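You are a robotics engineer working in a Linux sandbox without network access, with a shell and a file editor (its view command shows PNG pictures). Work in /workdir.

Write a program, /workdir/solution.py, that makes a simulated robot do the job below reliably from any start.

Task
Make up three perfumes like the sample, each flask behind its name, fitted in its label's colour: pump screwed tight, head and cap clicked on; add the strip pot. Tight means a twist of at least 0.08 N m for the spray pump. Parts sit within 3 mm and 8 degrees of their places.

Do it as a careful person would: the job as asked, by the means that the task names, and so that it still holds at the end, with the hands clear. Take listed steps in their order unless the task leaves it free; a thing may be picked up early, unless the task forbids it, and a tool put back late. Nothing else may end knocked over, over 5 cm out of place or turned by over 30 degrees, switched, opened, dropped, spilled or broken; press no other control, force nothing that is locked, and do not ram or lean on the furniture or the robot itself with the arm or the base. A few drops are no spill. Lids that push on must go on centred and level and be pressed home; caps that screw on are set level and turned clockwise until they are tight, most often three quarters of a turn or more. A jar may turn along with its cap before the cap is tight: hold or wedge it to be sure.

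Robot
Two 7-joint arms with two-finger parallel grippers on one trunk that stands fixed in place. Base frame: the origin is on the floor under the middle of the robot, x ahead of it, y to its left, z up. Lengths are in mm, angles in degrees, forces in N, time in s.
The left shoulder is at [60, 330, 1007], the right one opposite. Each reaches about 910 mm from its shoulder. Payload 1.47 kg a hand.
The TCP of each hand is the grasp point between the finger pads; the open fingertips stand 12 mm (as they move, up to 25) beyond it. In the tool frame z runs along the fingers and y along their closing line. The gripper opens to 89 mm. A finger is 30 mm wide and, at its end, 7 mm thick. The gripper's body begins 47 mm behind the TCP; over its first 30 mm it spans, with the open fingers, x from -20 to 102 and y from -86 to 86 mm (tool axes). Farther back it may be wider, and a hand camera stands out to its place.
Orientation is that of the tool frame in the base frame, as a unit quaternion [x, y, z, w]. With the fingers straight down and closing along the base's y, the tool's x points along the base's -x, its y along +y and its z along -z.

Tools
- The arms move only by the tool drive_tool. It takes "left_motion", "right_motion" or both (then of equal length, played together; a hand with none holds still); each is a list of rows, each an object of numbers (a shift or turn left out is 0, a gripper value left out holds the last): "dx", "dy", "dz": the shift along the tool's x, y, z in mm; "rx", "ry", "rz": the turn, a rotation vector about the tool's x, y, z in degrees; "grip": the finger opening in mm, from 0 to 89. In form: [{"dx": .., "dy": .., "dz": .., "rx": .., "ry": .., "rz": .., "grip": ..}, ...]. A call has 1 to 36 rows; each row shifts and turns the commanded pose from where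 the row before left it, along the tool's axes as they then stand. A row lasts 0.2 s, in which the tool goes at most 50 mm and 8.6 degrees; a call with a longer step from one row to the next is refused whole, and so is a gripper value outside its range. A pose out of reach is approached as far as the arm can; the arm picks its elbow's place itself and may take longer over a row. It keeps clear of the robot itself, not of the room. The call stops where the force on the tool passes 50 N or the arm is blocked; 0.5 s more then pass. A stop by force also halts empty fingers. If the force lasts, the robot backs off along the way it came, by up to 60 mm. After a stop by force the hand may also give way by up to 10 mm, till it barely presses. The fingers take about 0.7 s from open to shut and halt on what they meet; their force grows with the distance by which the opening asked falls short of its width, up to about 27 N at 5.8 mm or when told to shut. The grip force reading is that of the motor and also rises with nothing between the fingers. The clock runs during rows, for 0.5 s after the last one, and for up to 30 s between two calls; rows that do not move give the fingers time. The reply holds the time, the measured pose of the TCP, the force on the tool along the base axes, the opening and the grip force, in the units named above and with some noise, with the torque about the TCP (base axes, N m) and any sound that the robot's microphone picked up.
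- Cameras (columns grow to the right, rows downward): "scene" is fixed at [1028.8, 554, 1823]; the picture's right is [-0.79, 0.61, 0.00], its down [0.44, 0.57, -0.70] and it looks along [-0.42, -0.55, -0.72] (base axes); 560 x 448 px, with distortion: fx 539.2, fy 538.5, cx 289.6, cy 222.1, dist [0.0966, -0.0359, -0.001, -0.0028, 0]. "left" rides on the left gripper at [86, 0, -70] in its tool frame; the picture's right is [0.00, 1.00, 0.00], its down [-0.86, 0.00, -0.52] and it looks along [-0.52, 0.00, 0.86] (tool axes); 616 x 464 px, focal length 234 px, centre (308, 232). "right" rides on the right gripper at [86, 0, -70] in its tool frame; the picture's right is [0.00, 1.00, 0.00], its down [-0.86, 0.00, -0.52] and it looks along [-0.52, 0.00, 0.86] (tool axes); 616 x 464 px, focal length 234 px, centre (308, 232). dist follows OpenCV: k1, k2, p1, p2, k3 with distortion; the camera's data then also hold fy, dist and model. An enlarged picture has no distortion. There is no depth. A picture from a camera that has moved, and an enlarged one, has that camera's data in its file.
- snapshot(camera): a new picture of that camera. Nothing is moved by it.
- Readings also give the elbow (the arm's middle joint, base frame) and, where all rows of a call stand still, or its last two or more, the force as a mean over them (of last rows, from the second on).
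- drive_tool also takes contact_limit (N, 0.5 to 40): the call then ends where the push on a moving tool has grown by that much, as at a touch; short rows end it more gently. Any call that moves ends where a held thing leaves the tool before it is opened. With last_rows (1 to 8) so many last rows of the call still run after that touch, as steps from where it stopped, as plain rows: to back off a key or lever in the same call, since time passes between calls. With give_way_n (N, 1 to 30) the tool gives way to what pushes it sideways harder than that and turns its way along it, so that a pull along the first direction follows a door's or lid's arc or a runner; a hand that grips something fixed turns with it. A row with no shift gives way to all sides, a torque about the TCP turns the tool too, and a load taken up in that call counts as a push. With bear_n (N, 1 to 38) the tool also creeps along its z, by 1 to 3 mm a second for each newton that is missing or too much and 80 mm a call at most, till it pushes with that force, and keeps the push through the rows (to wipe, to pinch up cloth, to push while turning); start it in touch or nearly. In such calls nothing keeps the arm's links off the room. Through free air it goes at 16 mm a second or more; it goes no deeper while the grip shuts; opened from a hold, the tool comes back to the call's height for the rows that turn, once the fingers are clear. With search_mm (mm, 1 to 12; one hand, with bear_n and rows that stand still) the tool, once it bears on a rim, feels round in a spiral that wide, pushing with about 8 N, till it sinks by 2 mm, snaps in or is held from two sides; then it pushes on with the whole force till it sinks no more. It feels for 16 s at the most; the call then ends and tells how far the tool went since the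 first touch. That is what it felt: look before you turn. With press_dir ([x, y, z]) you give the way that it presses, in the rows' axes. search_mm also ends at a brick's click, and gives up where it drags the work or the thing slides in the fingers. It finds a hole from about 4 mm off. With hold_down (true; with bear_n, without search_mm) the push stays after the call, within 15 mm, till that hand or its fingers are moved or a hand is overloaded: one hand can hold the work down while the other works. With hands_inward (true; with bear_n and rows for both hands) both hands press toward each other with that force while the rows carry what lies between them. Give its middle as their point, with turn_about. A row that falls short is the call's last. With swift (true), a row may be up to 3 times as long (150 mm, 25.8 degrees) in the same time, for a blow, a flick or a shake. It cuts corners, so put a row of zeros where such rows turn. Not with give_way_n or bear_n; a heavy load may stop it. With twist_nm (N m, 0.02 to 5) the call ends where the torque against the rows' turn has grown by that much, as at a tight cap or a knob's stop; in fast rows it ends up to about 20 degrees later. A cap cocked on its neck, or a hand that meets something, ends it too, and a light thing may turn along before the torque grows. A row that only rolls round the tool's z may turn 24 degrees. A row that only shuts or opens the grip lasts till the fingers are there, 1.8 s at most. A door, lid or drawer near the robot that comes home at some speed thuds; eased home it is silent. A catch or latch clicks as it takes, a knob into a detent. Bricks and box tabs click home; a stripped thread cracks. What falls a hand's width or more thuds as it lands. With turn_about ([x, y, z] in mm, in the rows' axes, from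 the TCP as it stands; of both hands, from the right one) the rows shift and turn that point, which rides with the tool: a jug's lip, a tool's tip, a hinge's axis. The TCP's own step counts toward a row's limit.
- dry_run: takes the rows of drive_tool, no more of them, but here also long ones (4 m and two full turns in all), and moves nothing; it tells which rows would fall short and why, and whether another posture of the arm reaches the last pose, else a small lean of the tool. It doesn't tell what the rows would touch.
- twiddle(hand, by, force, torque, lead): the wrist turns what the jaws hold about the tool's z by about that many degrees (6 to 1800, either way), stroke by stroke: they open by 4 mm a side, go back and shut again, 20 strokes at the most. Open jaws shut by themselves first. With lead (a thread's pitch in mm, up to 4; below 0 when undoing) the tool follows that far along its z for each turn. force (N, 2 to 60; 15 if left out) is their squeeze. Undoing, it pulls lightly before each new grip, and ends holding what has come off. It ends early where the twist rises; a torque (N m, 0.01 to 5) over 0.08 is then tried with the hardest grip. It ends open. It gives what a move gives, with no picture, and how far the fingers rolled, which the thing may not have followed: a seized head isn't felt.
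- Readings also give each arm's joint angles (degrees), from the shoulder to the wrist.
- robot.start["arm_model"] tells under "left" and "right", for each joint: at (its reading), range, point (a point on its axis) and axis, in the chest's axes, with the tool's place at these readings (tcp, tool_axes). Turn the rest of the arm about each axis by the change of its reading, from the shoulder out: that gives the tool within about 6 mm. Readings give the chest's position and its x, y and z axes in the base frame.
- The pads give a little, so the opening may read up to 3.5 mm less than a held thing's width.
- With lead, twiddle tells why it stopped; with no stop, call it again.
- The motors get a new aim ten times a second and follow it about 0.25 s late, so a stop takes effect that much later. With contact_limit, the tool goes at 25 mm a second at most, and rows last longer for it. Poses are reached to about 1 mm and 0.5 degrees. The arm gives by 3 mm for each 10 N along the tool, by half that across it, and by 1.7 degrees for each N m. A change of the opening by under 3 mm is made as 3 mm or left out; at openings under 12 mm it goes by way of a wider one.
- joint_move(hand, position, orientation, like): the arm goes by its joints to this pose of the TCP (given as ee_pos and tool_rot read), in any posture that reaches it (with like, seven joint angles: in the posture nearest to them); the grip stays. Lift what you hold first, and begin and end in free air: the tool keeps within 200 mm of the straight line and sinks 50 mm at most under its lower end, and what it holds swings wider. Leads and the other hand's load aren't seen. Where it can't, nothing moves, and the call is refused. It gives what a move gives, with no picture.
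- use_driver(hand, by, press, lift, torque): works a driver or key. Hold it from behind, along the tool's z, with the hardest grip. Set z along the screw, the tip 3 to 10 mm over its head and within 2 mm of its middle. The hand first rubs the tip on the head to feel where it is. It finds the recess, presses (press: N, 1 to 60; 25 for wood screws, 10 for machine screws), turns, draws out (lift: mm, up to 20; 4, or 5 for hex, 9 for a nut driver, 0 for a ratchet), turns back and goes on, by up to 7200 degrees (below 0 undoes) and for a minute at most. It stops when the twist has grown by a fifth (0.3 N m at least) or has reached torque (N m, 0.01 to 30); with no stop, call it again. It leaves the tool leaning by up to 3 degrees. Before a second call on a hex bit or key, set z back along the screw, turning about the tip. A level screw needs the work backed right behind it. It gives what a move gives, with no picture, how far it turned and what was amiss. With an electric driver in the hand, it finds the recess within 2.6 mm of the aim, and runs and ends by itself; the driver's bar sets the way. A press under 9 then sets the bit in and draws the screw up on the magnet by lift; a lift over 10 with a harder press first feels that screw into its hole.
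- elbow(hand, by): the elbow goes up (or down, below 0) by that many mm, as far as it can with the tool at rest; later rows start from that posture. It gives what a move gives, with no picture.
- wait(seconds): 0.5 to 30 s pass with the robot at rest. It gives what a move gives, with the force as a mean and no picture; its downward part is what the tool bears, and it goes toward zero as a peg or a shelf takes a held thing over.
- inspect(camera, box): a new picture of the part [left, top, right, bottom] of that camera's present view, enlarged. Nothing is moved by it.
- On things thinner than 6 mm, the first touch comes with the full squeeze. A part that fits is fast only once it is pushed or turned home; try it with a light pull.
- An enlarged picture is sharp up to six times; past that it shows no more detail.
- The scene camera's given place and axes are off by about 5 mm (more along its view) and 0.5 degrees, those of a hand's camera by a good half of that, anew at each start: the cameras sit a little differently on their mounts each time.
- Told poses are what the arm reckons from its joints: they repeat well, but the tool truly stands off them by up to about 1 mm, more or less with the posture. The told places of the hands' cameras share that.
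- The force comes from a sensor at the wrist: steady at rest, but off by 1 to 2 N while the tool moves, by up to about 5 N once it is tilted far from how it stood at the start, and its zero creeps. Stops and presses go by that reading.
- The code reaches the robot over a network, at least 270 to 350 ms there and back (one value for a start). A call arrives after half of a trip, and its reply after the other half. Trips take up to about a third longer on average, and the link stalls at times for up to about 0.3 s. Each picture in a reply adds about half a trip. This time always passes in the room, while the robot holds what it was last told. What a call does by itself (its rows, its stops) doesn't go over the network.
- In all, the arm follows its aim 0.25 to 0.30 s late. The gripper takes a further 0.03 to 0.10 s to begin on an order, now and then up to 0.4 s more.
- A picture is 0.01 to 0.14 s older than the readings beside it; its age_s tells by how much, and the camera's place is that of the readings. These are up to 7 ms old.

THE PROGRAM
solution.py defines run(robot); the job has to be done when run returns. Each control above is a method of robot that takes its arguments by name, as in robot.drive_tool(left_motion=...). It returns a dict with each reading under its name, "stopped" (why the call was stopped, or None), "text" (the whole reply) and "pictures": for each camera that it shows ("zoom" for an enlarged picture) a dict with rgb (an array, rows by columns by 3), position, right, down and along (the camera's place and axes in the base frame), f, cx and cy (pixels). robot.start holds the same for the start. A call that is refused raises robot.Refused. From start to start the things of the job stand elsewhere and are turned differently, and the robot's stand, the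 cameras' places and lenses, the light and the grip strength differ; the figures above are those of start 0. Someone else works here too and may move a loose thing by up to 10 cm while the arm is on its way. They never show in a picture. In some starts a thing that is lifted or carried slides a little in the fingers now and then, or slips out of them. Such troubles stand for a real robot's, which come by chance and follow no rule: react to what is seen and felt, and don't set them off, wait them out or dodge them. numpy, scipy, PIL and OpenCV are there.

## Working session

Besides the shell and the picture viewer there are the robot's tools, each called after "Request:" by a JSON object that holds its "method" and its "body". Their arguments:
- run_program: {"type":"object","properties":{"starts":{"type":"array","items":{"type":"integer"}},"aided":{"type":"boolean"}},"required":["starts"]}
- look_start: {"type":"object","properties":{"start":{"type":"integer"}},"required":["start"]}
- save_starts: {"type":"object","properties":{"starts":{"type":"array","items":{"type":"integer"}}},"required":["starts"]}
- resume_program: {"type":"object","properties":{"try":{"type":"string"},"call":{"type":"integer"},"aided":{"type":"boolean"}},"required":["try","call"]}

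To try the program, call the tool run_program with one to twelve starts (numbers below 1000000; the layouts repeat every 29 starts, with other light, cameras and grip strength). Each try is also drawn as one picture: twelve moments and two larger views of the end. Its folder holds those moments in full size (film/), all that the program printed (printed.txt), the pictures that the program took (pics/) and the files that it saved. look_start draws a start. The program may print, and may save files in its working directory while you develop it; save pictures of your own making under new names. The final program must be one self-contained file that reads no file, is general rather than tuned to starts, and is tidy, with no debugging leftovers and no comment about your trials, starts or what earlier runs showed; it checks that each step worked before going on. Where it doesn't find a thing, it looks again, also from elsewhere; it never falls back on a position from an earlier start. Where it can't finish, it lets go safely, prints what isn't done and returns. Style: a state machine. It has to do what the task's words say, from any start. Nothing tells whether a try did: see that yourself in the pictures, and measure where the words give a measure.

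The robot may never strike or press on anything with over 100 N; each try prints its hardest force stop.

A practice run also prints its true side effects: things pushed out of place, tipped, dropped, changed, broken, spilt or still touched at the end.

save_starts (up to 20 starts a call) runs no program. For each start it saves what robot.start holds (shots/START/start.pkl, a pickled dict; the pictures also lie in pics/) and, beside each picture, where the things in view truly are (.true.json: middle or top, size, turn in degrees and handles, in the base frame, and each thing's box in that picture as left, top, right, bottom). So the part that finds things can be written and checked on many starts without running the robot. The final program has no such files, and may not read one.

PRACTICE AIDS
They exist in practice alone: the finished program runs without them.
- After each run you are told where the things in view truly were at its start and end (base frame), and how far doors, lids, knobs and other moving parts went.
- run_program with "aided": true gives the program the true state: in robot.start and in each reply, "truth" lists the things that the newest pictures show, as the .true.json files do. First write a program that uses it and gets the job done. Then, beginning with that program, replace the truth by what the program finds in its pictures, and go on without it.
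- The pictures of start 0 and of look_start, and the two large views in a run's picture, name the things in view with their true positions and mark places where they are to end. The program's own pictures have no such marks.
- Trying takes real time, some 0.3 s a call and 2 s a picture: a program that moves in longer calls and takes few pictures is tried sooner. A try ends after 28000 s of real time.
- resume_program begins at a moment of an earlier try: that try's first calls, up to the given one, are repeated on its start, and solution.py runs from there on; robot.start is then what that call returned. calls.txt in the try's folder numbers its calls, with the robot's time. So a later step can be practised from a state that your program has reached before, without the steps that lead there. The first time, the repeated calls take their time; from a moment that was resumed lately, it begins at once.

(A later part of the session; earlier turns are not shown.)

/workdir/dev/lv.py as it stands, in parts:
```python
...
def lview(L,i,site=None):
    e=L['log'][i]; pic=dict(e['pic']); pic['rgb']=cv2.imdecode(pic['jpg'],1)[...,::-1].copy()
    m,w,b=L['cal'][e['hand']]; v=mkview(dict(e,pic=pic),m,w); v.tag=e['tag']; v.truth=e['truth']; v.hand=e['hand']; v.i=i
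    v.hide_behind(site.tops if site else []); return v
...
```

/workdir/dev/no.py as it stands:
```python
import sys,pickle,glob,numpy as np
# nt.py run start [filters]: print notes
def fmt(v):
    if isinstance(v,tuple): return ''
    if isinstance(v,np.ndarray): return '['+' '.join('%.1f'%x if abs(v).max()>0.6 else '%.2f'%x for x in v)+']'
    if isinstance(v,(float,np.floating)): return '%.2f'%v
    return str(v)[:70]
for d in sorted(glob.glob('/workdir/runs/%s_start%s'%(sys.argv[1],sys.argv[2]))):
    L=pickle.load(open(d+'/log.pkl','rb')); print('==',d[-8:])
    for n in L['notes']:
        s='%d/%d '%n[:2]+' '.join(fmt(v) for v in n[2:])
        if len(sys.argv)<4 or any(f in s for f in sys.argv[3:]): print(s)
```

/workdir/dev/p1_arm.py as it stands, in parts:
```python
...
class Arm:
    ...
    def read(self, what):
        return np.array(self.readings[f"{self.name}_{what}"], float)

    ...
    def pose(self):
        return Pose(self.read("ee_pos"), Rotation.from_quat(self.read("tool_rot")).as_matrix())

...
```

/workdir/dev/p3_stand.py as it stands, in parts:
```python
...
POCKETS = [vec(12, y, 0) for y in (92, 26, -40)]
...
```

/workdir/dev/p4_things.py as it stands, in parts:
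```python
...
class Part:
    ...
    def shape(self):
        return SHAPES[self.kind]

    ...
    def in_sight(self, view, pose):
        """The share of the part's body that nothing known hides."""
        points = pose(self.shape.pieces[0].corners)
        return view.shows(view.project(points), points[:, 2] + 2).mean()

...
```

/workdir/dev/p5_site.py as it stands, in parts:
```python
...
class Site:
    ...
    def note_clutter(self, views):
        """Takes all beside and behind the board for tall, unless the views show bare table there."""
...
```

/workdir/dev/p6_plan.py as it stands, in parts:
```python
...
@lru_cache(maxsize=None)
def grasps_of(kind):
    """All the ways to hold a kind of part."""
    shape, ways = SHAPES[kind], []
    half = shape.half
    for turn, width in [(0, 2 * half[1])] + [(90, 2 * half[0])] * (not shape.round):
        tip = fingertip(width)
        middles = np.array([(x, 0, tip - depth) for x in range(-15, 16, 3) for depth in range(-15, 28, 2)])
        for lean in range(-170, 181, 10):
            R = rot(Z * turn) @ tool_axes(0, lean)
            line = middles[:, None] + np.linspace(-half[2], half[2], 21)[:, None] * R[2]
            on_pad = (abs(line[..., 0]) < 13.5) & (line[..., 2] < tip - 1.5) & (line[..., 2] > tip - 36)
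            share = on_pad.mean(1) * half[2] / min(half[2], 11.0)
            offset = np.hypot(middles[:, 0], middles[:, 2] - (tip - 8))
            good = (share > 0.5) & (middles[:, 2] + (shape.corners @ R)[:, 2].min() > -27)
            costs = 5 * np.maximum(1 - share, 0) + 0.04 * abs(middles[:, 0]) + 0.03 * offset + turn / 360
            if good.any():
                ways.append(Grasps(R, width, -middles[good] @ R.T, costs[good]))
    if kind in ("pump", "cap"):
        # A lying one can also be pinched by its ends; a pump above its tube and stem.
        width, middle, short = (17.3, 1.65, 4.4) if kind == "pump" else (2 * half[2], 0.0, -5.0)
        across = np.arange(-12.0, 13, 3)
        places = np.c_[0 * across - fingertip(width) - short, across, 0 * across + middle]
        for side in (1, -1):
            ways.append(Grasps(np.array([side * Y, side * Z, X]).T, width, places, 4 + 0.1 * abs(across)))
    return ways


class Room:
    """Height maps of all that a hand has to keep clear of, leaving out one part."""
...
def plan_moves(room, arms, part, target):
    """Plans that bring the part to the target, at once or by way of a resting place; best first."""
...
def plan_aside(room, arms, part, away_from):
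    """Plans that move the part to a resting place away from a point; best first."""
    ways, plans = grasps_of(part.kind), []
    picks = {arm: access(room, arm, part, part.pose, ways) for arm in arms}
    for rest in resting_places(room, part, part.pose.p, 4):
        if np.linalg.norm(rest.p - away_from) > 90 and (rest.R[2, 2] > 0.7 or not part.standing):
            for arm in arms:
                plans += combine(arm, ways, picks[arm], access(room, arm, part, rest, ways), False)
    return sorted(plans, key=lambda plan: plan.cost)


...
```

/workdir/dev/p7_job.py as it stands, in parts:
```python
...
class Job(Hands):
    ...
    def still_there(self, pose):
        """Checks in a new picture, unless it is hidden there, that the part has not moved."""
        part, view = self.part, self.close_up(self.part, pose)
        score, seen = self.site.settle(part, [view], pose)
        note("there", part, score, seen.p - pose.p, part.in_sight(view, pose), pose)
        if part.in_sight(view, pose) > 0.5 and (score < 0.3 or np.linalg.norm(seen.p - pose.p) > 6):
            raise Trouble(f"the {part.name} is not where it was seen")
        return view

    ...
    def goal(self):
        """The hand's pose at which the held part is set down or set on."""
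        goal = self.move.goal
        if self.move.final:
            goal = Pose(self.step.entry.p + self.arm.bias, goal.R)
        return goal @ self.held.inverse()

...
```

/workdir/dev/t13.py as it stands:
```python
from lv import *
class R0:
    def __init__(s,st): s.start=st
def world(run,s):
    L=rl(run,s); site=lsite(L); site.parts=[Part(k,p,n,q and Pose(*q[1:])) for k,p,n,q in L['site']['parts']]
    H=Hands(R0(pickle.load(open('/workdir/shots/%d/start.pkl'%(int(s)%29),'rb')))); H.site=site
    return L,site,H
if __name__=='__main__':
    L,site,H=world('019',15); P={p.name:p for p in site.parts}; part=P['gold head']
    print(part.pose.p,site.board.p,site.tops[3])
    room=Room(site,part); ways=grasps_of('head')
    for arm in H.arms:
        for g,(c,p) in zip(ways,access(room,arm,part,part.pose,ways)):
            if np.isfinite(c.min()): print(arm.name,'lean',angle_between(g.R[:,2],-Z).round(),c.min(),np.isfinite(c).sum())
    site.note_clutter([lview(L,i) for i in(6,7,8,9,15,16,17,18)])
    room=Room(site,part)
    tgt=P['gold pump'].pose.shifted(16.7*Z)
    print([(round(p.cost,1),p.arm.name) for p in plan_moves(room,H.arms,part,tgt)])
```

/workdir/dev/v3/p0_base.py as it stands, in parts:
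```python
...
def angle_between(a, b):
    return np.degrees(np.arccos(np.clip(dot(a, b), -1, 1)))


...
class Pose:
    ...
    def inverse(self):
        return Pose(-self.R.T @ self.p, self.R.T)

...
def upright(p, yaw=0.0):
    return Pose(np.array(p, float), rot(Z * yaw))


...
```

Request:
{"method": "run_program", "body": {"starts": [116,130,131,133,134,137,140,141,142,144,136,117]}}

```text
start 116: the program ran to its end; ended at 928 s after 504 calls; force stops 0; side effects: none; picture: runs/020_start116/film.png
truly, at the start (base frame, mm): iris flask middle [667.0, 51.0, 799.0], turned 59.0 degrees; cedar flask middle [736.0, 40.0, 799.0], turned -110.0 degrees; rose flask middle [590.0, 56.0, 799.0], turned 17.0 degrees; strip pot middle [675.0, -462.0, 809.0], turned -55.0 degrees; spray pump middle [733.0, -340.0, 805.0], turned -90.0 degrees; spray head middle [587.0, -405.0, 774.0], turned -90.0 degrees; flask cap middle [736.0, 118.0, 786.0], turned -90.0 degrees; spray pump middle [597.0, -340.0, 805.0], turned -90.0 degrees; spray head middle [640.0, -389.0, 774.0], turned -63.0 degrees; flask cap middle [666.0, 118.0, 786.0], turned -90.0 degrees; spray pump middle [665.0, -340.0, 805.0], turned -90.0 degrees; spray head middle [701.0, -387.0, 774.0], turned 16.0 degrees; flask cap middle [596.0, 118.0, 786.0], turned -90.0 degrees
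truly, at the end (base frame, mm): iris flask middle [655.0, -58.0, 807.0], turned 90.0 degrees; cedar flask middle [656.0, -124.0, 807.0], turned -90.0 degrees; rose flask middle [655.0, -190.0, 807.0], turned -89.0 degrees; strip pot middle [655.0, -252.0, 817.0], turned -157.0 degrees; spray pump middle [655.0, -58.0, 819.0], turned -73.0 degrees; flask cap middle [655.0, -58.0, 847.0], turned -180.0 degrees; spray pump middle [656.0, -124.0, 819.0], turned -154.0 degrees; flask cap middle [656.0, -124.0, 847.0], turned -28.0 degrees; spray pump middle [655.0, -190.0, 819.0], turned 150.0 degrees; flask cap middle [655.0, -190.0, 847.0], turned -30.0 degrees
truly, parts that move: palette lid turns from 0 (shut) to 115 (open) degrees: -0 at the start, -0 to -0 on the way, -0 at the end; right bench drawer slides from 0 (shut) to 280 (open) mm: 0 at the start, 0 to 0 on the way, 0 at the end; left bench drawer slides from 0 (shut) to 280 (open) mm: 0 at the start, 0 to 0 on the way, 0 at the end
done: three perfumes and the strip pot are on the stand
calls 504 t 927.9 cpu 53

start 130: the program ran to its end; ended at 988 s after 522 calls; force stops 0; side effects: none; picture: runs/020_start130/film.png
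truly, at the start (base frame, mm): iris flask middle [616.0, 240.0, 799.0], turned -75.0 degrees; cedar flask middle [686.0, 240.0, 799.0], turned -110.0 degrees; rose flask middle [546.0, 240.0, 799.0], turned -82.0 degrees; strip pot middle [569.0, -333.0, 801.0], turned -100.0 degrees; spray pump middle [683.0, -140.0, 805.0], turned -90.0 degrees; spray head middle [537.0, -205.0, 774.0], turned -90.0 degrees; flask cap middle [692.0, 332.0, 782.0], turned 156.0 degrees; spray pump middle [547.0, -140.0, 805.0], turned -90.0 degrees; spray head middle [590.0, -222.0, 774.0], turned 52.0 degrees; flask cap middle [616.0, 318.0, 786.0], turned -90.0 degrees; spray pump middle [615.0, -140.0, 805.0], turned -90.0 degrees; spray head middle [637.0, -205.0, 774.0], turned -90.0 degrees; flask cap middle [546.0, 318.0, 786.0], turned -90.0 degrees; perfume stand middle [593.0, 50.0, 779.0], turned -90.0 degrees; craft board middle [615.0, 50.0, 787.0], turned -90.0 degrees; sample spray middle [703.0, 82.0, 818.0], turned -90.0 degrees
truly, at the end (base frame, mm): iris flask middle [605.0, 141.0, 807.0], turned -90.0 degrees; cedar flask middle [605.0, 76.0, 807.0], turned 90.0 degrees; rose flask middle [605.0, 10.0, 807.0], turned -90.0 degrees; strip pot middle [604.0, -53.0, 817.0], turned -147.0 degrees; spray pump middle [605.0, 141.0, 819.0], turned -137.0 degrees; flask cap middle [605.0, 141.0, 847.0], turned 49.0 degrees; spray pump middle [605.0, 76.0, 819.0], turned 27.0 degrees; flask cap middle [605.0, 76.0, 847.0], turned -44.0 degrees; spray pump middle [605.0, 10.0, 819.0], turned -176.0 degrees; flask cap middle [605.0, 10.0, 847.0], turned -44.0 degrees
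truly, parts that move: palette lid turns from 0 (shut) to 115 (open) degrees: -0 at the start, -0 to -0 on the way, -0 at the end; face brush head turns from 0 (shut) to 360 (open) degrees: 0 at the start, 0 to 0 on the way, 0 at the end; right bench drawer slides from 0 (shut) to 280 (open) mm: 0 at the start, 0 to 0 on the way, 0 at the end; left bench drawer slides from 0 (shut) to 280 (open) mm: 0 at the start, 0 to 0 on the way, 0 at the end
done: three perfumes and the strip pot are on the stand
calls 522 t 987.7 cpu 54

start 131: the program ran to its end; ended at 1010 s after 542 calls; force stops 0; side effects: none; picture: runs/020_start131/film.png
truly, at the start (base frame, mm): iris flask middle [607.0, 130.0, 799.0], turned 7.0 degrees; cedar flask middle [674.0, 126.0, 799.0], turned 118.0 degrees; rose flask middle [545.0, 140.0, 799.0], turned -82.0 degrees; strip pot middle [510.0, -334.0, 809.0], turned 0.0 degrees; spray pump middle [684.0, -240.0, 805.0], turned -90.0 degrees; spray head middle [523.0, -291.0, 774.0], turned 131.0 degrees; flask cap middle [685.0, 218.0, 786.0], turned -90.0 degrees; spray pump middle [548.0, -240.0, 805.0], turned -90.0 degrees; spray head middle [588.0, -305.0, 774.0], turned -90.0 degrees; flask cap middle [611.0, 201.0, 782.0], turned 97.0 degrees; spray pump middle [616.0, -240.0, 805.0], turned -90.0 degrees; spray head middle [638.0, -305.0, 774.0], turned -90.0 degrees; flask cap middle [530.0, 220.0, 782.0], turned -165.0 degrees; perfume stand middle [593.0, -50.0, 779.0], turned -90.0 degrees; craft board middle [615.0, -50.0, 787.0], turned -90.0 degrees
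truly, at the end (base frame, mm): iris flask middle [606.0, 42.0, 807.0], turned -90.0 degrees; cedar flask middle [605.0, -24.0, 807.0], turned 90.0 degrees; rose flask middle [605.0, -90.0, 807.0], turned -90.0 degrees; strip pot middle [604.0, -152.0, 817.0], turned 59.0 degrees; spray pump middle [606.0, 42.0, 819.0], turned -17.0 degrees; spray head middle [606.0, 42.0, 852.0], turned 140.0 degrees; flask cap middle [606.0, 42.0, 847.0], turned -112.0 degrees; spray pump middle [605.0, -24.0, 819.0], turned 178.0 degrees; flask cap middle [605.0, -24.0, 847.0], turned 77.0 degrees; spray pump middle [605.0, -90.0, 819.0], turned -29.0 degrees; spray head middle [605.0, -90.0, 852.0], turned -147.0 degrees; flask cap middle [605.0, -90.0, 847.0], turned -69.0 degrees
truly, parts that move: palette lid turns from 0 (shut) to 115 (open) degrees: -0 at the start, -0 to -0 on the way, -0 at the end; right bench drawer slides from 0 (shut) to 280 (open) mm: 0 at the start, 0 to 0 on the way, 0 at the end; left bench drawer slides from 0 (shut) to 280 (open) mm: 0 at the start, 0 to 0 on the way, 0 at the end
done: three perfumes and the strip pot are on the stand
calls 542 t 1009.7 cpu 52

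start 133: the program ran to its end; ended at 931 s after 507 calls; force stops 0; side effects: none; picture: runs/020_start133/film.png
truly, at the start (base frame, mm): iris flask middle [666.0, 140.0, 799.0], turned -75.0 degrees; cedar flask middle [736.0, 140.0, 799.0], turned -110.0 degrees; rose flask middle [596.0, 140.0, 799.0], turned -82.0 degrees; strip pot middle [701.0, -425.0, 775.0], turned 2.0 degrees; spray pump middle [733.0, -240.0, 805.0], turned -90.0 degrees; spray head middle [574.0, -316.0, 774.0], turned 7.0 degrees; flask cap middle [721.0, 209.0, 782.0], turned 134.0 degrees; spray pump middle [597.0, -240.0, 805.0], turned -90.0 degrees; spray head middle [637.0, -305.0, 774.0], turned -90.0 degrees; flask cap middle [666.0, 218.0, 786.0], turned -90.0 degrees; spray pump middle [665.0, -240.0, 805.0], turned -90.0 degrees; spray head middle [687.0, -305.0, 774.0], turned -90.0 degrees; flask cap middle [596.0, 218.0, 786.0], turned -90.0 degrees; perfume stand middle [642.0, -50.0, 779.0], turned -90.0 degrees; craft board middle [665.0, -50.0, 787.0], turned -90.0 degrees
truly, at the end (base frame, mm): iris flask middle [655.0, 42.0, 807.0], turned -90.0 degrees; cedar flask middle [654.0, -25.0, 807.0], turned -90.0 degrees; rose flask middle [655.0, -90.0, 807.0], turned -90.0 degrees; strip pot middle [655.0, -151.0, 817.0], turned 101.0 degrees; spray pump middle [655.0, 42.0, 819.0], turned -84.0 degrees; spray head middle [655.0, 42.0, 852.0], turned 86.0 degrees; flask cap middle [655.0, 42.0, 847.0], turned 77.0 degrees; spray pump middle [654.0, -25.0, 819.0], turned -36.0 degrees; flask cap middle [654.0, -25.0, 847.0], turned -128.0 degrees; spray pump middle [655.0, -90.0, 819.0], turned -172.0 degrees; flask cap middle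 [655.0, -90.0, 847.0], turned -88.0 degrees
truly, parts that move: palette lid turns from 0 (shut) to 115 (open) degrees: -0 at the start, -0 to -0 on the way, -0 at the end; right bench drawer slides from 0 (shut) to 280 (open) mm: 0 at the start, 0 to 0 on the way, 0 at the end; left bench drawer slides from 0 (shut) to 280 (open) mm: 0 at the start, 0 to 0 on the way, 0 at the end
done: three perfumes and the strip pot are on the stand
calls 507 t 930.9 cpu 53

start 134: the program ran to its end; ended at 942 s after 517 calls; force stops 0; side effects: none; picture: runs/020_start134/film.png
truly, at the start (base frame, mm): iris flask middle [616.0, 90.0, 799.0], turned -75.0 degrees; cedar flask middle [691.0, 79.0, 799.0], turned 12.0 degrees; rose flask middle [553.0, 75.0, 799.0], turned -78.0 degrees; strip pot middle [720.0, -404.0, 809.0], turned -164.0 degrees; spray pump middle [683.0, -290.0, 805.0], turned -90.0 degrees; spray head middle [537.0, -355.0, 774.0], turned -90.0 degrees; flask cap middle [686.0, 168.0, 786.0], turned -90.0 degrees; spray pump middle [547.0, -290.0, 805.0], turned -90.0 degrees; spray head middle [587.0, -355.0, 774.0], turned -90.0 degrees; flask cap middle [616.0, 168.0, 786.0], turned -90.0 degrees; spray pump middle [615.0, -290.0, 805.0], turned -90.0 degrees; spray head middle [637.0, -355.0, 774.0], turned -90.0 degrees; flask cap middle [546.0, 168.0, 786.0], turned -90.0 degrees; perfume stand middle [592.0, -100.0, 779.0], turned -90.0 degrees; craft board middle [615.0, -100.0, 787.0], turned -90.0 degrees; sample spray middle [702.0, -68.0, 818.0], turned -90.0 degrees
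truly, at the end (base frame, mm): iris flask middle [606.0, -8.0, 807.0], turned -90.0 degrees; cedar flask middle [606.0, -75.0, 807.0], turned -90.0 degrees; rose flask middle [606.0, -141.0, 807.0], turned -90.0 degrees; strip pot middle [604.0, -202.0, 817.0], turned -134.0 degrees; spray pump middle [606.0, -8.0, 819.0], turned -104.0 degrees; flask cap middle [606.0, -8.0, 847.0], turned -89.0 degrees; spray pump middle [606.0, -75.0, 819.0], turned -156.0 degrees; flask cap middle [606.0, -75.0, 847.0], turned -155.0 degrees; spray pump middle [606.0, -141.0, 819.0], turned -29.0 degrees; flask cap middle [606.0, -141.0, 847.0], turned -143.0 degrees
truly, parts that move: palette lid turns from 0 (shut) to 115 (open) degrees: -0 at the start, -0 to -0 on the way, -0 at the end; right bench drawer slides from 0 (shut) to 280 (open) mm: 0 at the start, 0 to 0 on the way, 0 at the end; left bench drawer slides from 0 (shut) to 280 (open) mm: 0 at the start, 0 to 0 on the way, 0 at the end; face brush head turns from 0 (shut) to 360 (open) degrees: 0 at the start, 0 to 0 on the way, 0 at the end
done: three perfumes and the strip pot are on the stand
calls 517 t 942.1 cpu 55

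start 137: the program ran to its end; ended at 1043 s after 557 calls; force stops 0; side effects: none; picture: runs/020_start137/film.png
truly, at the start (base frame, mm): iris flask middle [619.0, 173.0, 799.0], turned 97.0 degrees; cedar flask middle [686.0, 190.0, 799.0], turned -110.0 degrees; rose flask middle [565.0, 172.0, 799.0], turned -23.0 degrees; strip pot middle [802.0, -151.0, 775.0], turned 88.0 degrees; spray pump middle [683.0, -190.0, 805.0], turned -90.0 degrees; spray head middle [537.0, -255.0, 774.0], turned -90.0 degrees; flask cap middle [686.0, 268.0, 786.0], turned -90.0 degrees; spray pump middle [547.0, -190.0, 805.0], turned -90.0 degrees; spray head middle [587.0, -255.0, 774.0], turned -90.0 degrees; flask cap middle [620.0, 278.0, 782.0], turned -130.0 degrees; spray pump middle [615.0, -190.0, 805.0], turned -90.0 degrees; spray head middle [620.0, -241.0, 774.0], turned -116.0 degrees; flask cap middle [554.0, 284.0, 782.0], turned -156.0 degrees; perfume stand middle [592.0, 0.0, 779.0], turned -90.0 degrees; craft board middle [615.0, 0.0, 787.0], turned -90.0 degrees; nail polish cap middle [760.0, 411.0, 799.0], turned -88.0 degrees
truly, at the end (base frame, mm): iris flask middle [606.0, 91.0, 807.0], turned 90.0 degrees; cedar flask middle [604.0, 25.0, 807.0], turned 90.0 degrees; rose flask middle [605.0, -40.0, 807.0], turned -90.0 degrees; strip pot middle [604.0, -103.0, 817.0], turned 91.0 degrees; spray pump middle [606.0, 91.0, 819.0], turned -107.0 degrees; flask cap middle [606.0, 91.0, 847.0], turned -104.0 degrees; flask cap middle [604.0, 25.0, 847.0], turned 86.0 degrees; spray pump middle [605.0, -40.0, 819.0], turned -46.0 degrees; flask cap middle [605.0, -40.0, 847.0], turned -49.0 degrees
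truly, parts that move: palette lid turns from 0 (shut) to 115 (open) degrees: -0 at the start, -0 to -0 on the way, -0 at the end; face brush head turns from 0 (shut) to 360 (open) degrees: 0 at the start, 0 to 0 on the way, 0 at the end; right bench drawer slides from 0 (shut) to 280 (open) mm: 0 at the start, 0 to 0 on the way, 0 at the end; left bench drawer slides from 0 (shut) to 280 (open) mm: 0 at the start, 0 to 0 on the way, 0 at the end
done: three perfumes and the strip pot are on the stand
calls 557 t 1042.5 cpu 59

start 140: the program ran to its end; ended at 1043 s after 578 calls; force stops 0; side effects: none; picture: runs/020_start140/film.png
truly, at the start (base frame, mm): iris flask middle [651.0, 186.0, 799.0], turned -115.0 degrees; cedar flask middle [736.0, 190.0, 799.0], turned -110.0 degrees; rose flask middle [596.0, 190.0, 799.0], turned -82.0 degrees; strip pot middle [566.0, -315.0, 809.0], turned 176.0 degrees; spray pump middle [733.0, -190.0, 805.0], turned -90.0 degrees; spray head middle [587.0, -255.0, 774.0], turned -90.0 degrees; flask cap middle [723.0, 284.0, 782.0], turned -174.0 degrees; spray pump middle [597.0, -190.0, 805.0], turned -90.0 degrees; spray head middle [637.0, -255.0, 774.0], turned -90.0 degrees; flask cap middle [666.0, 268.0, 786.0], turned -90.0 degrees; spray pump middle [665.0, -190.0, 805.0], turned -90.0 degrees; spray head middle [691.0, -242.0, 774.0], turned 141.0 degrees; flask cap middle [612.0, 280.0, 782.0], turned -6.0 degrees; nail polish cap middle [810.0, 411.0, 799.0], turned -88.0 degrees; nail polish cap middle [812.0, 457.0, 799.0], turned -102.0 degrees; nail polish bottle middle [810.0, 411.0, 782.0], turned -88.0 degrees
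truly, at the end (base frame, mm): iris flask middle [655.0, 91.0, 807.0], turned -91.0 degrees; cedar flask middle [655.0, 25.0, 807.0], turned -90.0 degrees; rose flask middle [655.0, -41.0, 807.0], turned -90.0 degrees; strip pot middle [655.0, -103.0, 817.0], turned -78.0 degrees; spray pump middle [655.0, 91.0, 819.0], turned -108.0 degrees; flask cap middle [655.0, 91.0, 847.0], turned 87.0 degrees; flask cap middle [655.0, 25.0, 847.0], turned -116.0 degrees; flask cap middle [655.0, -41.0, 847.0], turned -163.0 degrees
truly, parts that move: palette lid turns from 0 (shut) to 115 (open) degrees: -0 at the start, -0 to -0 on the way, -0 at the end; right bench drawer slides from 0 (shut) to 280 (open) mm: 0 at the start, 0 to 0 on the way, 0 at the end; left bench drawer slides from 0 (shut) to 280 (open) mm: 0 at the start, 0 to 0 on the way, 0 at the end
[364] pick: the red head is not where it was seen
done: three perfumes and the strip pot are on the stand
calls 578 t 1043.3 cpu 61

start 141: the program ran to its end; ended at 942 s after 520 calls; force stops 0; side effects: none; picture: runs/020_start141/film.png
truly, at the start (base frame, mm): iris flask middle [672.0, 208.0, 799.0], turned 17.0 degrees; cedar flask middle [736.0, 190.0, 799.0], turned -110.0 degrees; rose flask middle [596.0, 190.0, 799.0], turned -82.0 degrees; strip pot middle [715.0, -64.0, 809.0], turned 84.0 degrees; spray pump middle [733.0, -190.0, 805.0], turned -90.0 degrees; spray head middle [587.0, -255.0, 774.0], turned -90.0 degrees; flask cap middle [736.0, 268.0, 786.0], turned -90.0 degrees; spray pump middle [597.0, -190.0, 805.0], turned -90.0 degrees; spray head middle [637.0, -255.0, 774.0], turned -90.0 degrees; flask cap middle [666.0, 268.0, 786.0], turned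 -90.0 degrees; spray pump middle [665.0, -190.0, 805.0], turned -90.0 degrees; spray head middle [687.0, -255.0, 774.0], turned -90.0 degrees; flask cap middle [596.0, 268.0, 786.0], turned -90.0 degrees
truly, at the end (base frame, mm): iris flask middle [655.0, 91.0, 807.0], turned 90.0 degrees; cedar flask middle [655.0, 26.0, 807.0], turned -89.0 degrees; rose flask middle [654.0, -40.0, 807.0], turned -90.0 degrees; strip pot middle [655.0, -103.0, 817.0], turned 128.0 degrees; spray pump middle [655.0, 91.0, 819.0], turned -122.0 degrees; spray head middle [655.0, 91.0, 852.0], turned -146.0 degrees; flask cap middle [655.0, 91.0, 847.0], turned 144.0 degrees; spray pump middle [655.0, 26.0, 819.0], turned -16.0 degrees; flask cap middle [655.0, 26.0, 847.0], turned -132.0 degrees; spray pump middle [654.0, -40.0, 819.0], turned -68.0 degrees; flask cap middle [654.0, -40.0, 847.0], turned -73.0 degrees
truly, parts that move: palette lid turns from 0 (shut) to 115 (open) degrees: -0 at the start, -0 to -0 on the way, -0 at the end; right bench drawer slides from 0 (shut) to 280 (open) mm: 0 at the start, 0 to 0 on the way, 0 at the end; left bench drawer slides from 0 (shut) to 280 (open) mm: 0 at the start, 0 to 0 on the way, 0 at the end
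done: three perfumes and the strip pot are on the stand
calls 520 t 942.1 cpu 50

start 142: the program ran to its end; ended at 943 s after 496 calls; force stops 0; side effects: none; picture: runs/020_start142/film.png
truly, at the start (base frame, mm): iris flask middle [616.0, 140.0, 799.0], turned -75.0 degrees; cedar flask middle [686.0, 140.0, 799.0], turned -110.0 degrees; rose flask middle [546.0, 140.0, 799.0], turned -82.0 degrees; strip pot middle [674.0, -340.0, 809.0], turned -85.0 degrees; spray pump middle [683.0, -240.0, 805.0], turned -90.0 degrees; spray head middle [537.0, -305.0, 774.0], turned -90.0 degrees; flask cap middle [686.0, 218.0, 786.0], turned -90.0 degrees; spray pump middle [529.0, -218.0, 779.0], turned 35.0 degrees; spray head middle [587.0, -305.0, 774.0], turned -90.0 degrees; flask cap middle [616.0, 218.0, 786.0], turned -90.0 degrees; spray pump middle [615.0, -240.0, 805.0], turned -90.0 degrees; spray head middle [637.0, -305.0, 774.0], turned -90.0 degrees; flask cap middle [536.0, 221.0, 782.0], turned -107.0 degrees; perfume stand middle [592.0, -50.0, 779.0], turned -90.0 degrees; craft board middle [615.0, -50.0, 787.0], turned -90.0 degrees; sample spray middle [702.0, -18.0, 818.0], turned -90.0 degrees
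truly, at the end (base frame, mm): iris flask middle [605.0, 42.0, 807.0], turned -90.0 degrees; cedar flask middle [604.0, -24.0, 807.0], turned 90.0 degrees; rose flask middle [605.0, -90.0, 807.0], turned -90.0 degrees; strip pot middle [604.0, -152.0, 817.0], turned 4.0 degrees; spray pump middle [605.0, 42.0, 819.0], turned -47.0 degrees; spray head middle [605.0, 42.0, 852.0], turned 128.0 degrees; flask cap middle [605.0, 42.0, 847.0], turned -121.0 degrees; spray pump middle [529.0, -219.0, 779.0], turned -77.0 degrees; spray head middle [587.0, -305.0, 774.0], turned -90.0 degrees; flask cap middle [616.0, 218.0, 786.0], turned -90.0 degrees; spray pump middle [605.0, -90.0, 819.0], turned -27.0 degrees; flask cap middle [605.0, -90.0, 847.0], turned 131.0 degrees
truly, parts that move: palette lid turns from 0 (shut) to 115 (open) degrees: -0 at the start, -0 to -0 on the way, -0 at the end; right bench drawer slides from 0 (shut) to 280 (open) mm: 0 at the start, 0 to 0 on the way, 0 at the end; left bench drawer slides from 0 (shut) to 280 (open) mm: 0 at the start, 0 to 0 on the way, 0 at the end
plan: there is no way to take the black pump now
plan: there is no way to take the black pump now
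plan: there is no way to take the black pump now
plan: there is no way to take the black pump now
plan: there is no way to take the black pump now
plan: there is no way to take the black pump now
plan: there is no way to take the black pump now
plan: there is no way to take the black pump now
plan: there is no way to take the black pump now
plan: there is no way to take the black pump now
plan: there is no way to take the black pump now
plan: there is no way to take the black pump now
[325] pick: the red head is not where it was seen
not done: black pump, black head, black cap
calls 496 t 942.5 cpu 162

start 144: the program ran to its end; ended at 1013 s after 514 calls; force stops 0; side effects: none; picture: runs/020_start144/film.png
truly, at the start (base frame, mm): iris flask middle [616.0, 240.0, 799.0], turned -75.0 degrees; cedar flask middle [686.0, 240.0, 799.0], turned -110.0 degrees; rose flask middle [546.0, 240.0, 799.0], turned -82.0 degrees; strip pot middle [729.0, -361.0, 801.0], turned 13.0 degrees; spray pump middle [683.0, -140.0, 805.0], turned -90.0 degrees; spray head middle [537.0, -205.0, 774.0], turned -90.0 degrees; flask cap middle [697.0, 337.0, 782.0], turned 179.0 degrees; spray pump middle [547.0, -140.0, 805.0], turned -90.0 degrees; spray head middle [590.0, -214.0, 774.0], turned 111.0 degrees; flask cap middle [616.0, 318.0, 786.0], turned -90.0 degrees; spray pump middle [615.0, -140.0, 805.0], turned -90.0 degrees; spray head middle [637.0, -205.0, 774.0], turned -90.0 degrees; flask cap middle [546.0, 318.0, 786.0], turned -90.0 degrees; perfume stand middle [593.0, 50.0, 779.0], turned -90.0 degrees; craft board middle [615.0, 50.0, 787.0], turned -90.0 degrees; sample spray middle [703.0, 82.0, 818.0], turned -90.0 degrees
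truly, at the end (base frame, mm): iris flask middle [605.0, 141.0, 807.0], turned -90.0 degrees; cedar flask middle [606.0, 75.0, 807.0], turned 90.0 degrees; rose flask middle [605.0, 10.0, 807.0], turned -90.0 degrees; strip pot middle [604.0, -52.0, 817.0], turned 146.0 degrees; spray pump middle [605.0, 141.0, 819.0], turned -77.0 degrees; spray head middle [605.0, 141.0, 852.0], turned -113.0 degrees; flask cap middle [605.0, 141.0, 847.0], turned 87.0 degrees; spray pump middle [606.0, 75.0, 819.0], turned -167.0 degrees; flask cap middle [606.0, 75.0, 847.0], turned -73.0 degrees; spray pump middle [605.0, 10.0, 819.0], turned 166.0 degrees; flask cap middle [605.0, 10.0, 847.0], turned -33.0 degrees
truly, parts that move: palette lid turns from 0 (shut) to 115 (open) degrees: -0 at the start, -0 to -0 on the way, -0 at the end; right bench drawer slides from 0 (shut) to 280 (open) mm: 0 at the start, 0 to 0 on the way, 0 at the end; left bench drawer slides from 0 (shut) to 280 (open) mm: 0 at the start, 0 to 0 on the way, 0 at the end
done: three perfumes and the strip pot are on the stand
calls 514 t 1012.6 cpu 54

start 136: the program ran to its end; ended at 1048 s after 557 calls; force stops 0; side effects: none; picture: runs/020_start136/film.png
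truly, at the start (base frame, mm): iris flask middle [616.0, 240.0, 799.0], turned -75.0 degrees; cedar flask middle [686.0, 240.0, 799.0], turned -110.0 degrees; rose flask middle [546.0, 240.0, 799.0], turned -82.0 degrees; strip pot middle [685.0, -364.0, 801.0], turned 176.0 degrees; spray pump middle [683.0, -140.0, 805.0], turned -90.0 degrees; spray head middle [553.0, -203.0, 774.0], turned -28.0 degrees; flask cap middle [686.0, 318.0, 786.0], turned -90.0 degrees; spray pump middle [547.0, -140.0, 805.0], turned -90.0 degrees; spray head middle [587.0, -205.0, 774.0], turned -90.0 degrees; flask cap middle [605.0, 323.0, 782.0], turned -157.0 degrees; spray pump middle [604.0, -169.0, 779.0], turned 135.0 degrees; spray head middle [637.0, -205.0, 774.0], turned -90.0 degrees; flask cap middle [541.0, 334.0, 782.0], turned -75.0 degrees; perfume stand middle [593.0, 50.0, 779.0], turned -90.0 degrees; craft board middle [615.0, 50.0, 787.0], turned -90.0 degrees; sample spray middle [703.0, 82.0, 818.0], turned -90.0 degrees
truly, at the end (base frame, mm): iris flask middle [606.0, 142.0, 807.0], turned -90.0 degrees; cedar flask middle [606.0, 76.0, 807.0], turned 90.0 degrees; rose flask middle [606.0, 11.0, 807.0], turned -90.0 degrees; strip pot middle [605.0, -51.0, 817.0], turned -45.0 degrees; spray pump middle [606.0, 142.0, 819.0], turned -75.0 degrees; spray head middle [606.0, 142.0, 852.0], turned -18.0 degrees; flask cap middle [606.0, 142.0, 847.0], turned -103.0 degrees; spray pump middle [606.0, 76.0, 819.0], turned 171.0 degrees; flask cap middle [606.0, 76.0, 847.0], turned -161.0 degrees; spray pump middle [606.0, 11.0, 819.0], turned 104.0 degrees; spray head middle [606.0, 11.0, 852.0], turned -159.0 degrees; flask cap middle [606.0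, 11.0, 847.0], turned -108.0 degrees
truly, parts that move: palette lid turns from 0 (shut) to 115 (open) degrees: -0 at the start, -0 to -0 on the way, -0 at the end; right bench drawer slides from 0 (shut) to 280 (open) mm: 0 at the start, 0 to 0 on the way, 0 at the end; face brush head turns from 0 (shut) to 360 (open) degrees: 0 at the start, 0 to 0 on the way, 0 at the end; left bench drawer slides from 0 (shut) to 280 (open) mm: 0 at the start, 0 to 0 on the way, 0 at the end
done: three perfumes and the strip pot are on the stand
calls 557 t 1048.2 cpu 60

start 117: the program ran to its end; ended at 993 s after 550 calls; force stops 0; side effects: none; picture: runs/020_start117/film.png
truly, at the start (base frame, mm): iris flask middle [648.0, 195.0, 799.0], turned 26.0 degrees; cedar flask middle [736.0, 190.0, 799.0], turned -110.0 degrees; rose flask middle [596.0, 190.0, 799.0], turned -82.0 degrees; strip pot middle [650.0, -304.0, 809.0], turned -115.0 degrees; spray pump middle [733.0, -190.0, 805.0], turned -90.0 degrees; spray head middle [587.0, -255.0, 774.0], turned -90.0 degrees; flask cap middle [736.0, 268.0, 786.0], turned -90.0 degrees; spray pump middle [611.0, -163.0, 779.0], turned 46.0 degrees; spray head middle [653.0, -241.0, 774.0], turned 77.0 degrees; flask cap middle [666.0, 268.0, 786.0], turned -90.0 degrees; spray pump middle [665.0, -190.0, 805.0], turned -90.0 degrees; spray head middle [687.0, -255.0, 774.0], turned -90.0 degrees; flask cap middle [605.0, 256.0, 782.0], turned 95.0 degrees; perfume stand middle [642.0, 0.0, 779.0], turned -90.0 degrees; craft board middle [665.0, 0.0, 787.0], turned -90.0 degrees
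truly, at the end (base frame, mm): iris flask middle [656.0, 91.0, 807.0], turned -90.0 degrees; cedar flask middle [655.0, 25.0, 807.0], turned -90.0 degrees; rose flask middle [655.0, -40.0, 807.0], turned -89.0 degrees; strip pot middle [655.0, -102.0, 817.0], turned -9.0 degrees; spray pump middle [656.0, 91.0, 819.0], turned -100.0 degrees; spray head middle [656.0, 91.0, 853.0], turned -133.0 degrees; flask cap middle [656.0, 91.0, 847.0], turned 151.0 degrees; spray pump middle [655.0, 25.0, 819.0], turned 165.0 degrees; flask cap middle [655.0, 25.0, 847.0], turned -173.0 degrees; spray pump middle [655.0, -40.0, 819.0], turned 14.0 degrees; spray head middle [655.0, -40.0, 852.0], turned -107.0 degrees; flask cap middle [655.0, -40.0, 847.0], turned -176.0 degrees
truly, parts that move: palette lid turns from 0 (shut) to 115 (open) degrees: -0 at the start, -0 to -0 on the way, -0 at the end; right bench drawer slides from 0 (shut) to 280 (open) mm: 0 at the start, 0 to 0 on the way, 0 at the end; left bench drawer slides from 0 (shut) to 280 (open) mm: 0 at the start, 0 to 0 on the way, 0 at the end
[191] pick: the black pump is not where it was seen
done: three perfumes and the strip pot are on the stand
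calls 550 t 993.0 cpu 81
```

```bash
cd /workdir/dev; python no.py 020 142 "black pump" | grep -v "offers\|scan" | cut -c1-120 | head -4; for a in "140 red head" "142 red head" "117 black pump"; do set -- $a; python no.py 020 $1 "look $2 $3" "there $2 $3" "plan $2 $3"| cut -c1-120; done
```

```text
== start142
185/34 look black pump 0.61 [-0.1 -1.8 -0.0] 
244/38 look black pump 0.71 [-0.49 0.05 -0.00] 
267/42 look black pump 0.61 [0.22 0.13 -0.00] 
== start140
358/46 look red head 1.00 [-0.42 -0.07 -0.01] 
361/46 plan red head 0 r3.0 0/88>0/18 w13
362/47 there red head 0.99 [0.23 0.45 -0.02] 0.98 
364/48 there red head 0.15 [0.4 0.7 -0.0] 0.55 
397/57 look red head 1.00 [-0.09 -0.27 -0.01] 
401/57 plan red head 0 r2.9 0/-90>0/-86 w13
402/58 there red head 0.99 [0.4 0.6 -0.0] 1.00 
404/59 there red head 0.83 [0.31 0.52 -0.02] 1.00 
== start142
318/55 look red head 1.00 [-0.01 -0.17 -0.01] 
322/55 plan red head 0 r2.6 0/103>0/-23 w13
323/56 there red head 0.99 [-0.19 0.17 -0.02] 1.00 
325/57 there red head 0.00 [0.1 2.6 0.0] 1.00 
357/66 look red head 1.00 [0.0 -0.6 -0.0] 
360/66 plan red head 0 r3.2 0/-86>0/20 w13
361/67 there red head 0.99 [0.05 -0.12 -0.01] 1.00 
363/68 there red head 0.94 [0.15 0.10 -0.01] 1.00 
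== start117
185/34 look black pump 0.72 [0.5 2.9 -0.0] 
188/34 plan black pump 0 r16.1 0/61>0/-82 w17 REST
189/35 there black pump 0.75 [-0.21 -0.02 -0.03] 1.00 
191/36 there black pump 0.00 [-1.0 0.1 0.0] 1.00 
281/48 look black pump 0.70 [0.4 -0.6 -0.0] 
284/48 plan black pump 0 r16.9 0/70>12/-105 w17 REST
285/49 there black pump 0.78 [-0.33 0.48 -0.03] 1.00 
287/50 there black pump 0.69 [-0.53 0.01 -0.05] 1.00 
297/51 look black pump 0.61 [1.6 2.5 -0.0] 
300/51 plan black pump 0 r8.1 10/-19>80/-83 w21
301/52 there black pump 0.63 [0.17 0.32 -0.05] 1.00 
303/53 there black pump 0.50 [-0.6 0.8 -0.0] 1.00 
```

```bash
cd /workdir/dev; python sta.py 020 | cut -c1-190
```

```text
calib                n= 24 med 0.70 | 0.66(020/134) 0.67(020/136) 0.67(020/131) | 0.72(020/117) 0.73(020/116)
check cap            n= 70 med 0.91 | 0.63(020/137:52) 0.63(020/142:72) 0.64(020/134:52) | 1.00(020/117:76) 1.00(020/133:54)
check flask          n= 36 med 0.88 | 0.73(020/116:22) 0.81(020/142:30) 0.83(020/141:30) | 0.97(020/137:26) 0.98(020/131:26)
check off            n=130 med 0.92 | 0.17(020/117:76) 0.22(020/131:72) 0.24(020/131:71) | 1.71(020/137:52) 1.94(020/141:56)
check pot            n= 24 med 0.72 | 0.32(020/142:85) 0.35(020/117:84) 0.35(020/131:72) | 0.87(020/117:80) 0.87(020/142:82)
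click load           n= 70 med 12.30 | 5.30(020/144) 5.70(020/133) 5.80(020/141) | 26.80(020/134) 28.00(020/136)
colour margin        n= 24 med 1.98 | 1.53(020/117) 1.53(020/136) 1.54(020/133) | 2.00(020/141) 2.00(020/116)
ends gap             n= 73 med 0.28 | 0.24(020/142:66) 0.25(020/116:49) 0.25(020/136:52) | 0.77(020/144:51) 0.83(020/140:62)
grip cap             n= 35 med -0.30 | -0.50(020/130) -0.50(020/130) -0.50(020/130) | 0.10(020/134) 0.10(020/141)
grip flask           n= 36 med 0.00 | -0.20(020/117) -0.20(020/117) -0.20(020/134) | 0.10(020/142) 0.10(020/142)
grip head            n= 36 med -0.30 | -0.60(020/131) -0.60(020/136) -0.60(020/136) | -0.10(020/140) -0.10(020/140)
grip pot             n= 13 med -0.30 | -0.40(020/130) -0.40(020/133) -0.40(020/134) | 0.00(020/137) 0.10(020/140)
grip pump            n= 37 med 0.10 | -3.20(020/136) -0.50(020/117) -0.30(020/117) | 0.30(020/134) 0.30(020/134)
look cap             n= 35 med 1.00 | 0.72(020/131:55) 0.75(020/137:55) 0.77(020/136:58) | 1.00(020/144:59) 1.00(020/130:59)
look flask           n= 36 med 0.98 | 0.95(020/137:19) 0.96(020/134:19) 0.96(020/136:19) | 1.00(020/130:27) 1.00(020/133:27)
look head            n= 38 med 1.00 | 0.98(020/137:43) 0.98(020/134:43) 0.98(020/133:43) | 1.00(020/141:46) 1.00(020/144:46)
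look pot             n= 13 med 0.92 | 0.77(020/137:65) 0.84(020/133:63) 0.87(020/134:61) | 0.93(020/140:76) 0.99(020/137:68)
look pump            n= 50 med 0.95 | 0.61(020/142:50) 0.61(020/142:34) 0.61(020/142:44) | 0.99(020/141:37) 1.00(020/137:37)
nudged               n= 14 med 0.45 | -0.34(020/133) -0.26(020/140) -0.03(020/141) | 3.66(020/144) 4.00(020/131)
pressed cap False    n= 27 med -10.76 | -11.57(020/142) -11.35(020/133) -11.18(020/134) | -9.64(020/144) -8.96(020/131)
pressed cap True     n=  8 med -12.08 | -12.69(020/133) -12.29(020/133) -12.22(020/130) | -11.87(020/144) -11.48(020/137)
pressed head False   n=  1 med -1.94 | -1.94(020/133) | -1.94(020/133)
pressed head True    n= 34 med -4.97 | -5.87(020/136) -5.70(020/141) -5.68(020/144) | -2.99(020/142) -2.30(020/133)
pushed cap True      n= 27 med 0.03 | -0.69(020/140) -0.37(020/137) -0.30(020/131) | 0.44(020/144) 0.54(020/144)
pushed head True     n=  1 med 0.06 | 0.06(020/133) | 0.06(020/133)
set attempt          n=164 med 0.00 | 0.00(020/116 black cap) 0.00(020/116 black head) 0.00(020/116 black pump) | 1.00(020/144 red pump) 2.00(020/141 strip pot)
set z cap            n= 35 med -10.62 | -11.54(020/116) -11.49(020/133) -11.25(020/133) | 0.56(020/144) 1.04(020/131)
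set z flask          n= 39 med 0.15 | -0.39(020/137) -0.34(020/117) -0.31(020/136) | 11.97(020/137) 12.70(020/134)
set z head           n= 36 med -0.06 | -2.48(020/144) -2.13(020/116) -2.10(020/133) | 0.39(020/134) 0.40(020/144)
set z pot            n= 15 med 0.07 | -0.10(020/137) -0.07(020/142) -0.06(020/137) | 12.29(020/141) 12.79(020/141)
set z pump           n= 39 med 0.28 | -2.03(020/133) -0.54(020/144) -0.30(020/131) | 4.40(020/131) 5.30(020/141)
survey low           n= 12 med 869.82 | 868.68(020/130) 869.17(020/133) 869.43(020/116) | 870.38(020/144) 870.53(020/134)
there cap            n= 70 med 0.98 | 0.66(020/131:56) 0.73(020/137:56) 0.76(020/131:57) | 1.00(020/116:50) 1.00(020/137:62)
there flask          n= 72 med 0.93 | 0.81(020/116:25) 0.85(020/140:24) 0.86(020/117:24) | 0.97(020/130:24) 0.98(020/136:24)
there head           n= 71 med 0.95 | 0.00(020/142:57) 0.15(020/140:48) 0.34(020/133:45) | 1.00(020/117:55) 1.00(020/140:41)
there pot            n= 26 med 0.87 | 0.63(020/137:67) 0.68(020/133:65) 0.70(020/137:70) | 0.92(020/131:66) 0.92(020/131:67)
there pump           n= 76 med 0.90 | 0.00(020/117:36) 0.50(020/117:53) 0.62(020/116:36) | 0.99(020/131:32) 0.99(020/117:46)
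turned               n= 35 med 1087.51 | 1083.15(020/117) 1083.26(020/140) 1084.11(020/141) | 1100.35(020/130) 1110.56(020/141)
```

```bash
cd /workdir/dev; python lv.py 4 0.6 020:142:34,38,56,57 020:140:47,48 020:133:45 020:117:34,35,36,51,53
```

```text
(no output)
```

View /workdir/v/m.png

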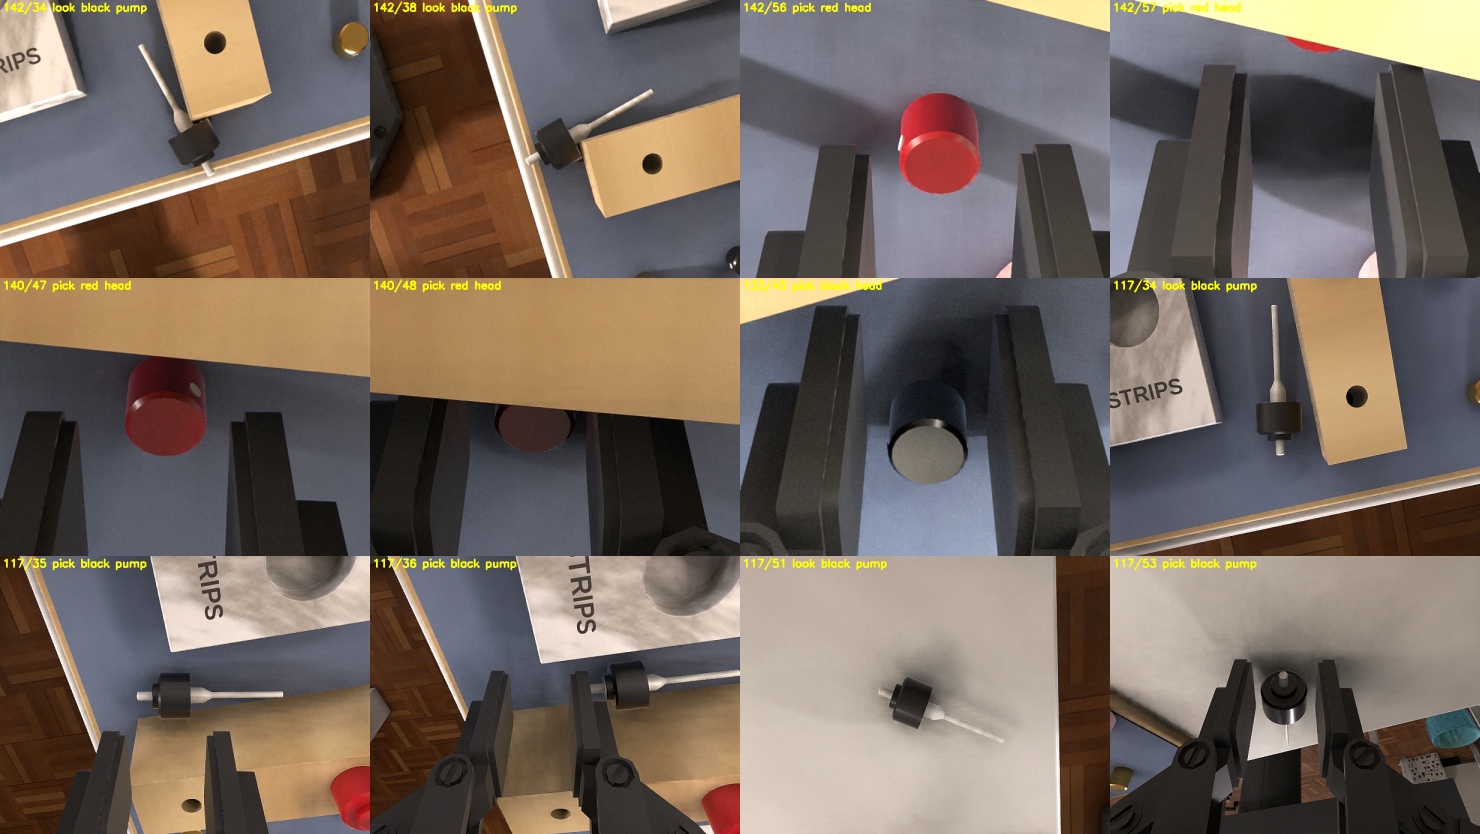

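```bash
cd /workdir/dev; python - <<'E'
def sub(f,a,b):
    s=open(f).read(); assert s.count(a)==1,(f,a,s.count(a)); open(f,'w').write(s.replace(a,b))
f='p6_plan.py'
sub(f,'''def grasps_of(kind):
    """All the ways to hold a kind of part."""
''','''def grasps_of(kind, least_share=0.5):
    """All the ways to hold a kind of part with at least that share of its body between the pads."""
''')
sub(f,"for x in range(-15, 16, 3) for depth","for x in range(-24, 25, 3) for depth")
sub(f,"good = (share > 0.5) & (middles","good = (share > least_share) & (abs(middles[:, 0]) < 27 - 20 * least_share)\n            good &= (middles")
sub(f,"good &= (middles[:, 2] + (shape.corners @ R)[:, 2].min() > -27)","good &= middles[:, 2] + (shape.corners @ R)[:, 2].min() > -27")
sub(f,"costs = 5 * np.maximum(1 - share, 0) + 0.04 * abs(middles[:, 0]) + 0.03 * offset + turn / 360",
      "costs = np.interp(share, (0, 0.5, 1), (25, 2.5, 0)) + 0.04 * abs(middles[:, 0]) + 0.03 * offset + turn / 360")
sub(f,"ways, plans = grasps_of(part.kind), []","ways, plans = grasps_of(part.kind, 0.1), []")
sub(f,"across = np.arange(-12.0, 13, 3)","across = np.arange(-15.0, 16, 3)")
sub(f,"4 + 0.1 * abs(across)","4 + (across / 9) ** 4")
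sub('p7_job.py',"part.in_sight(view, pose) > 0.5 and","part.in_sight(view, pose) > 0.7 and")
E
cat > t14.py <<'E'
from t13 import *
L,site,H=world('020',142); P={p.name:p for p in site.parts}; part=P['black pump']
site.note_clutter([lview(L,i) for i in(6,7,8,9,15,16,17,18)])
print(part.pose.p,part.pose.R[:,2],site.tops[3][:2])
room=Room(site,part); t=time.time()
f=lambda pl:'%s %.1f w%d lean%d at %s -> %s'%(pl.arm.name[0],pl.cost,pl.width,angle_between((pl.start@pl.grasp).R[:,2],-Z),pl.grasp.inverse().p.round(),pl.goal.p.round())
print([f(p) for p in plan_moves(room,H.arms,part,site.stand@upright(POCKETS[1]+Z*51.3))[:4]],time.time()-t)
print([f(p) for p in plan_aside(room,H.arms,part,part.pose.p)[:6]],time.time()-t)
E
python t14.py
```

```text
[ 513.72 -222.76  778.72] [-0.97 -0.24  0.  ] [[ 509.66 -255.96  815.  ]
 [ 509.67 -223.76  815.  ]]
['l 24.5 w17 lean12 at [15. -2. 29.] -> [562. 136. 779.]', 'l 24.5 w17 lean12 at [15. -2. 29.] -> [584. 142. 779.]', 'l 24.5 w17 lean12 at [15. -2. 29.] -> [566. 350. 771.]', 'l 24.5 w17 lean12 at [15. -2. 29.] -> [550. 334. 771.]'] 5.06373929977417
['l 13.9 w17 lean12 at [15. -2. 29.] -> [553. 150. 779.]', 'l 13.9 w17 lean12 at [15. -2. 29.] -> [562. 136. 779.]', 'l 13.9 w17 lean12 at [15. -2. 29.] -> [570. 134. 779.]', 'l 13.9 w17 lean12 at [15. -2. 29.] -> [578. 136. 779.]', 'l 13.9 w17 lean12 at [15. -2. 29.] -> [584. 142. 779.]', 'r 13.9 w17 lean12 at [-15.   2.  29.] -> [ 566. -450.  771.]'] 12.18274998664856
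```

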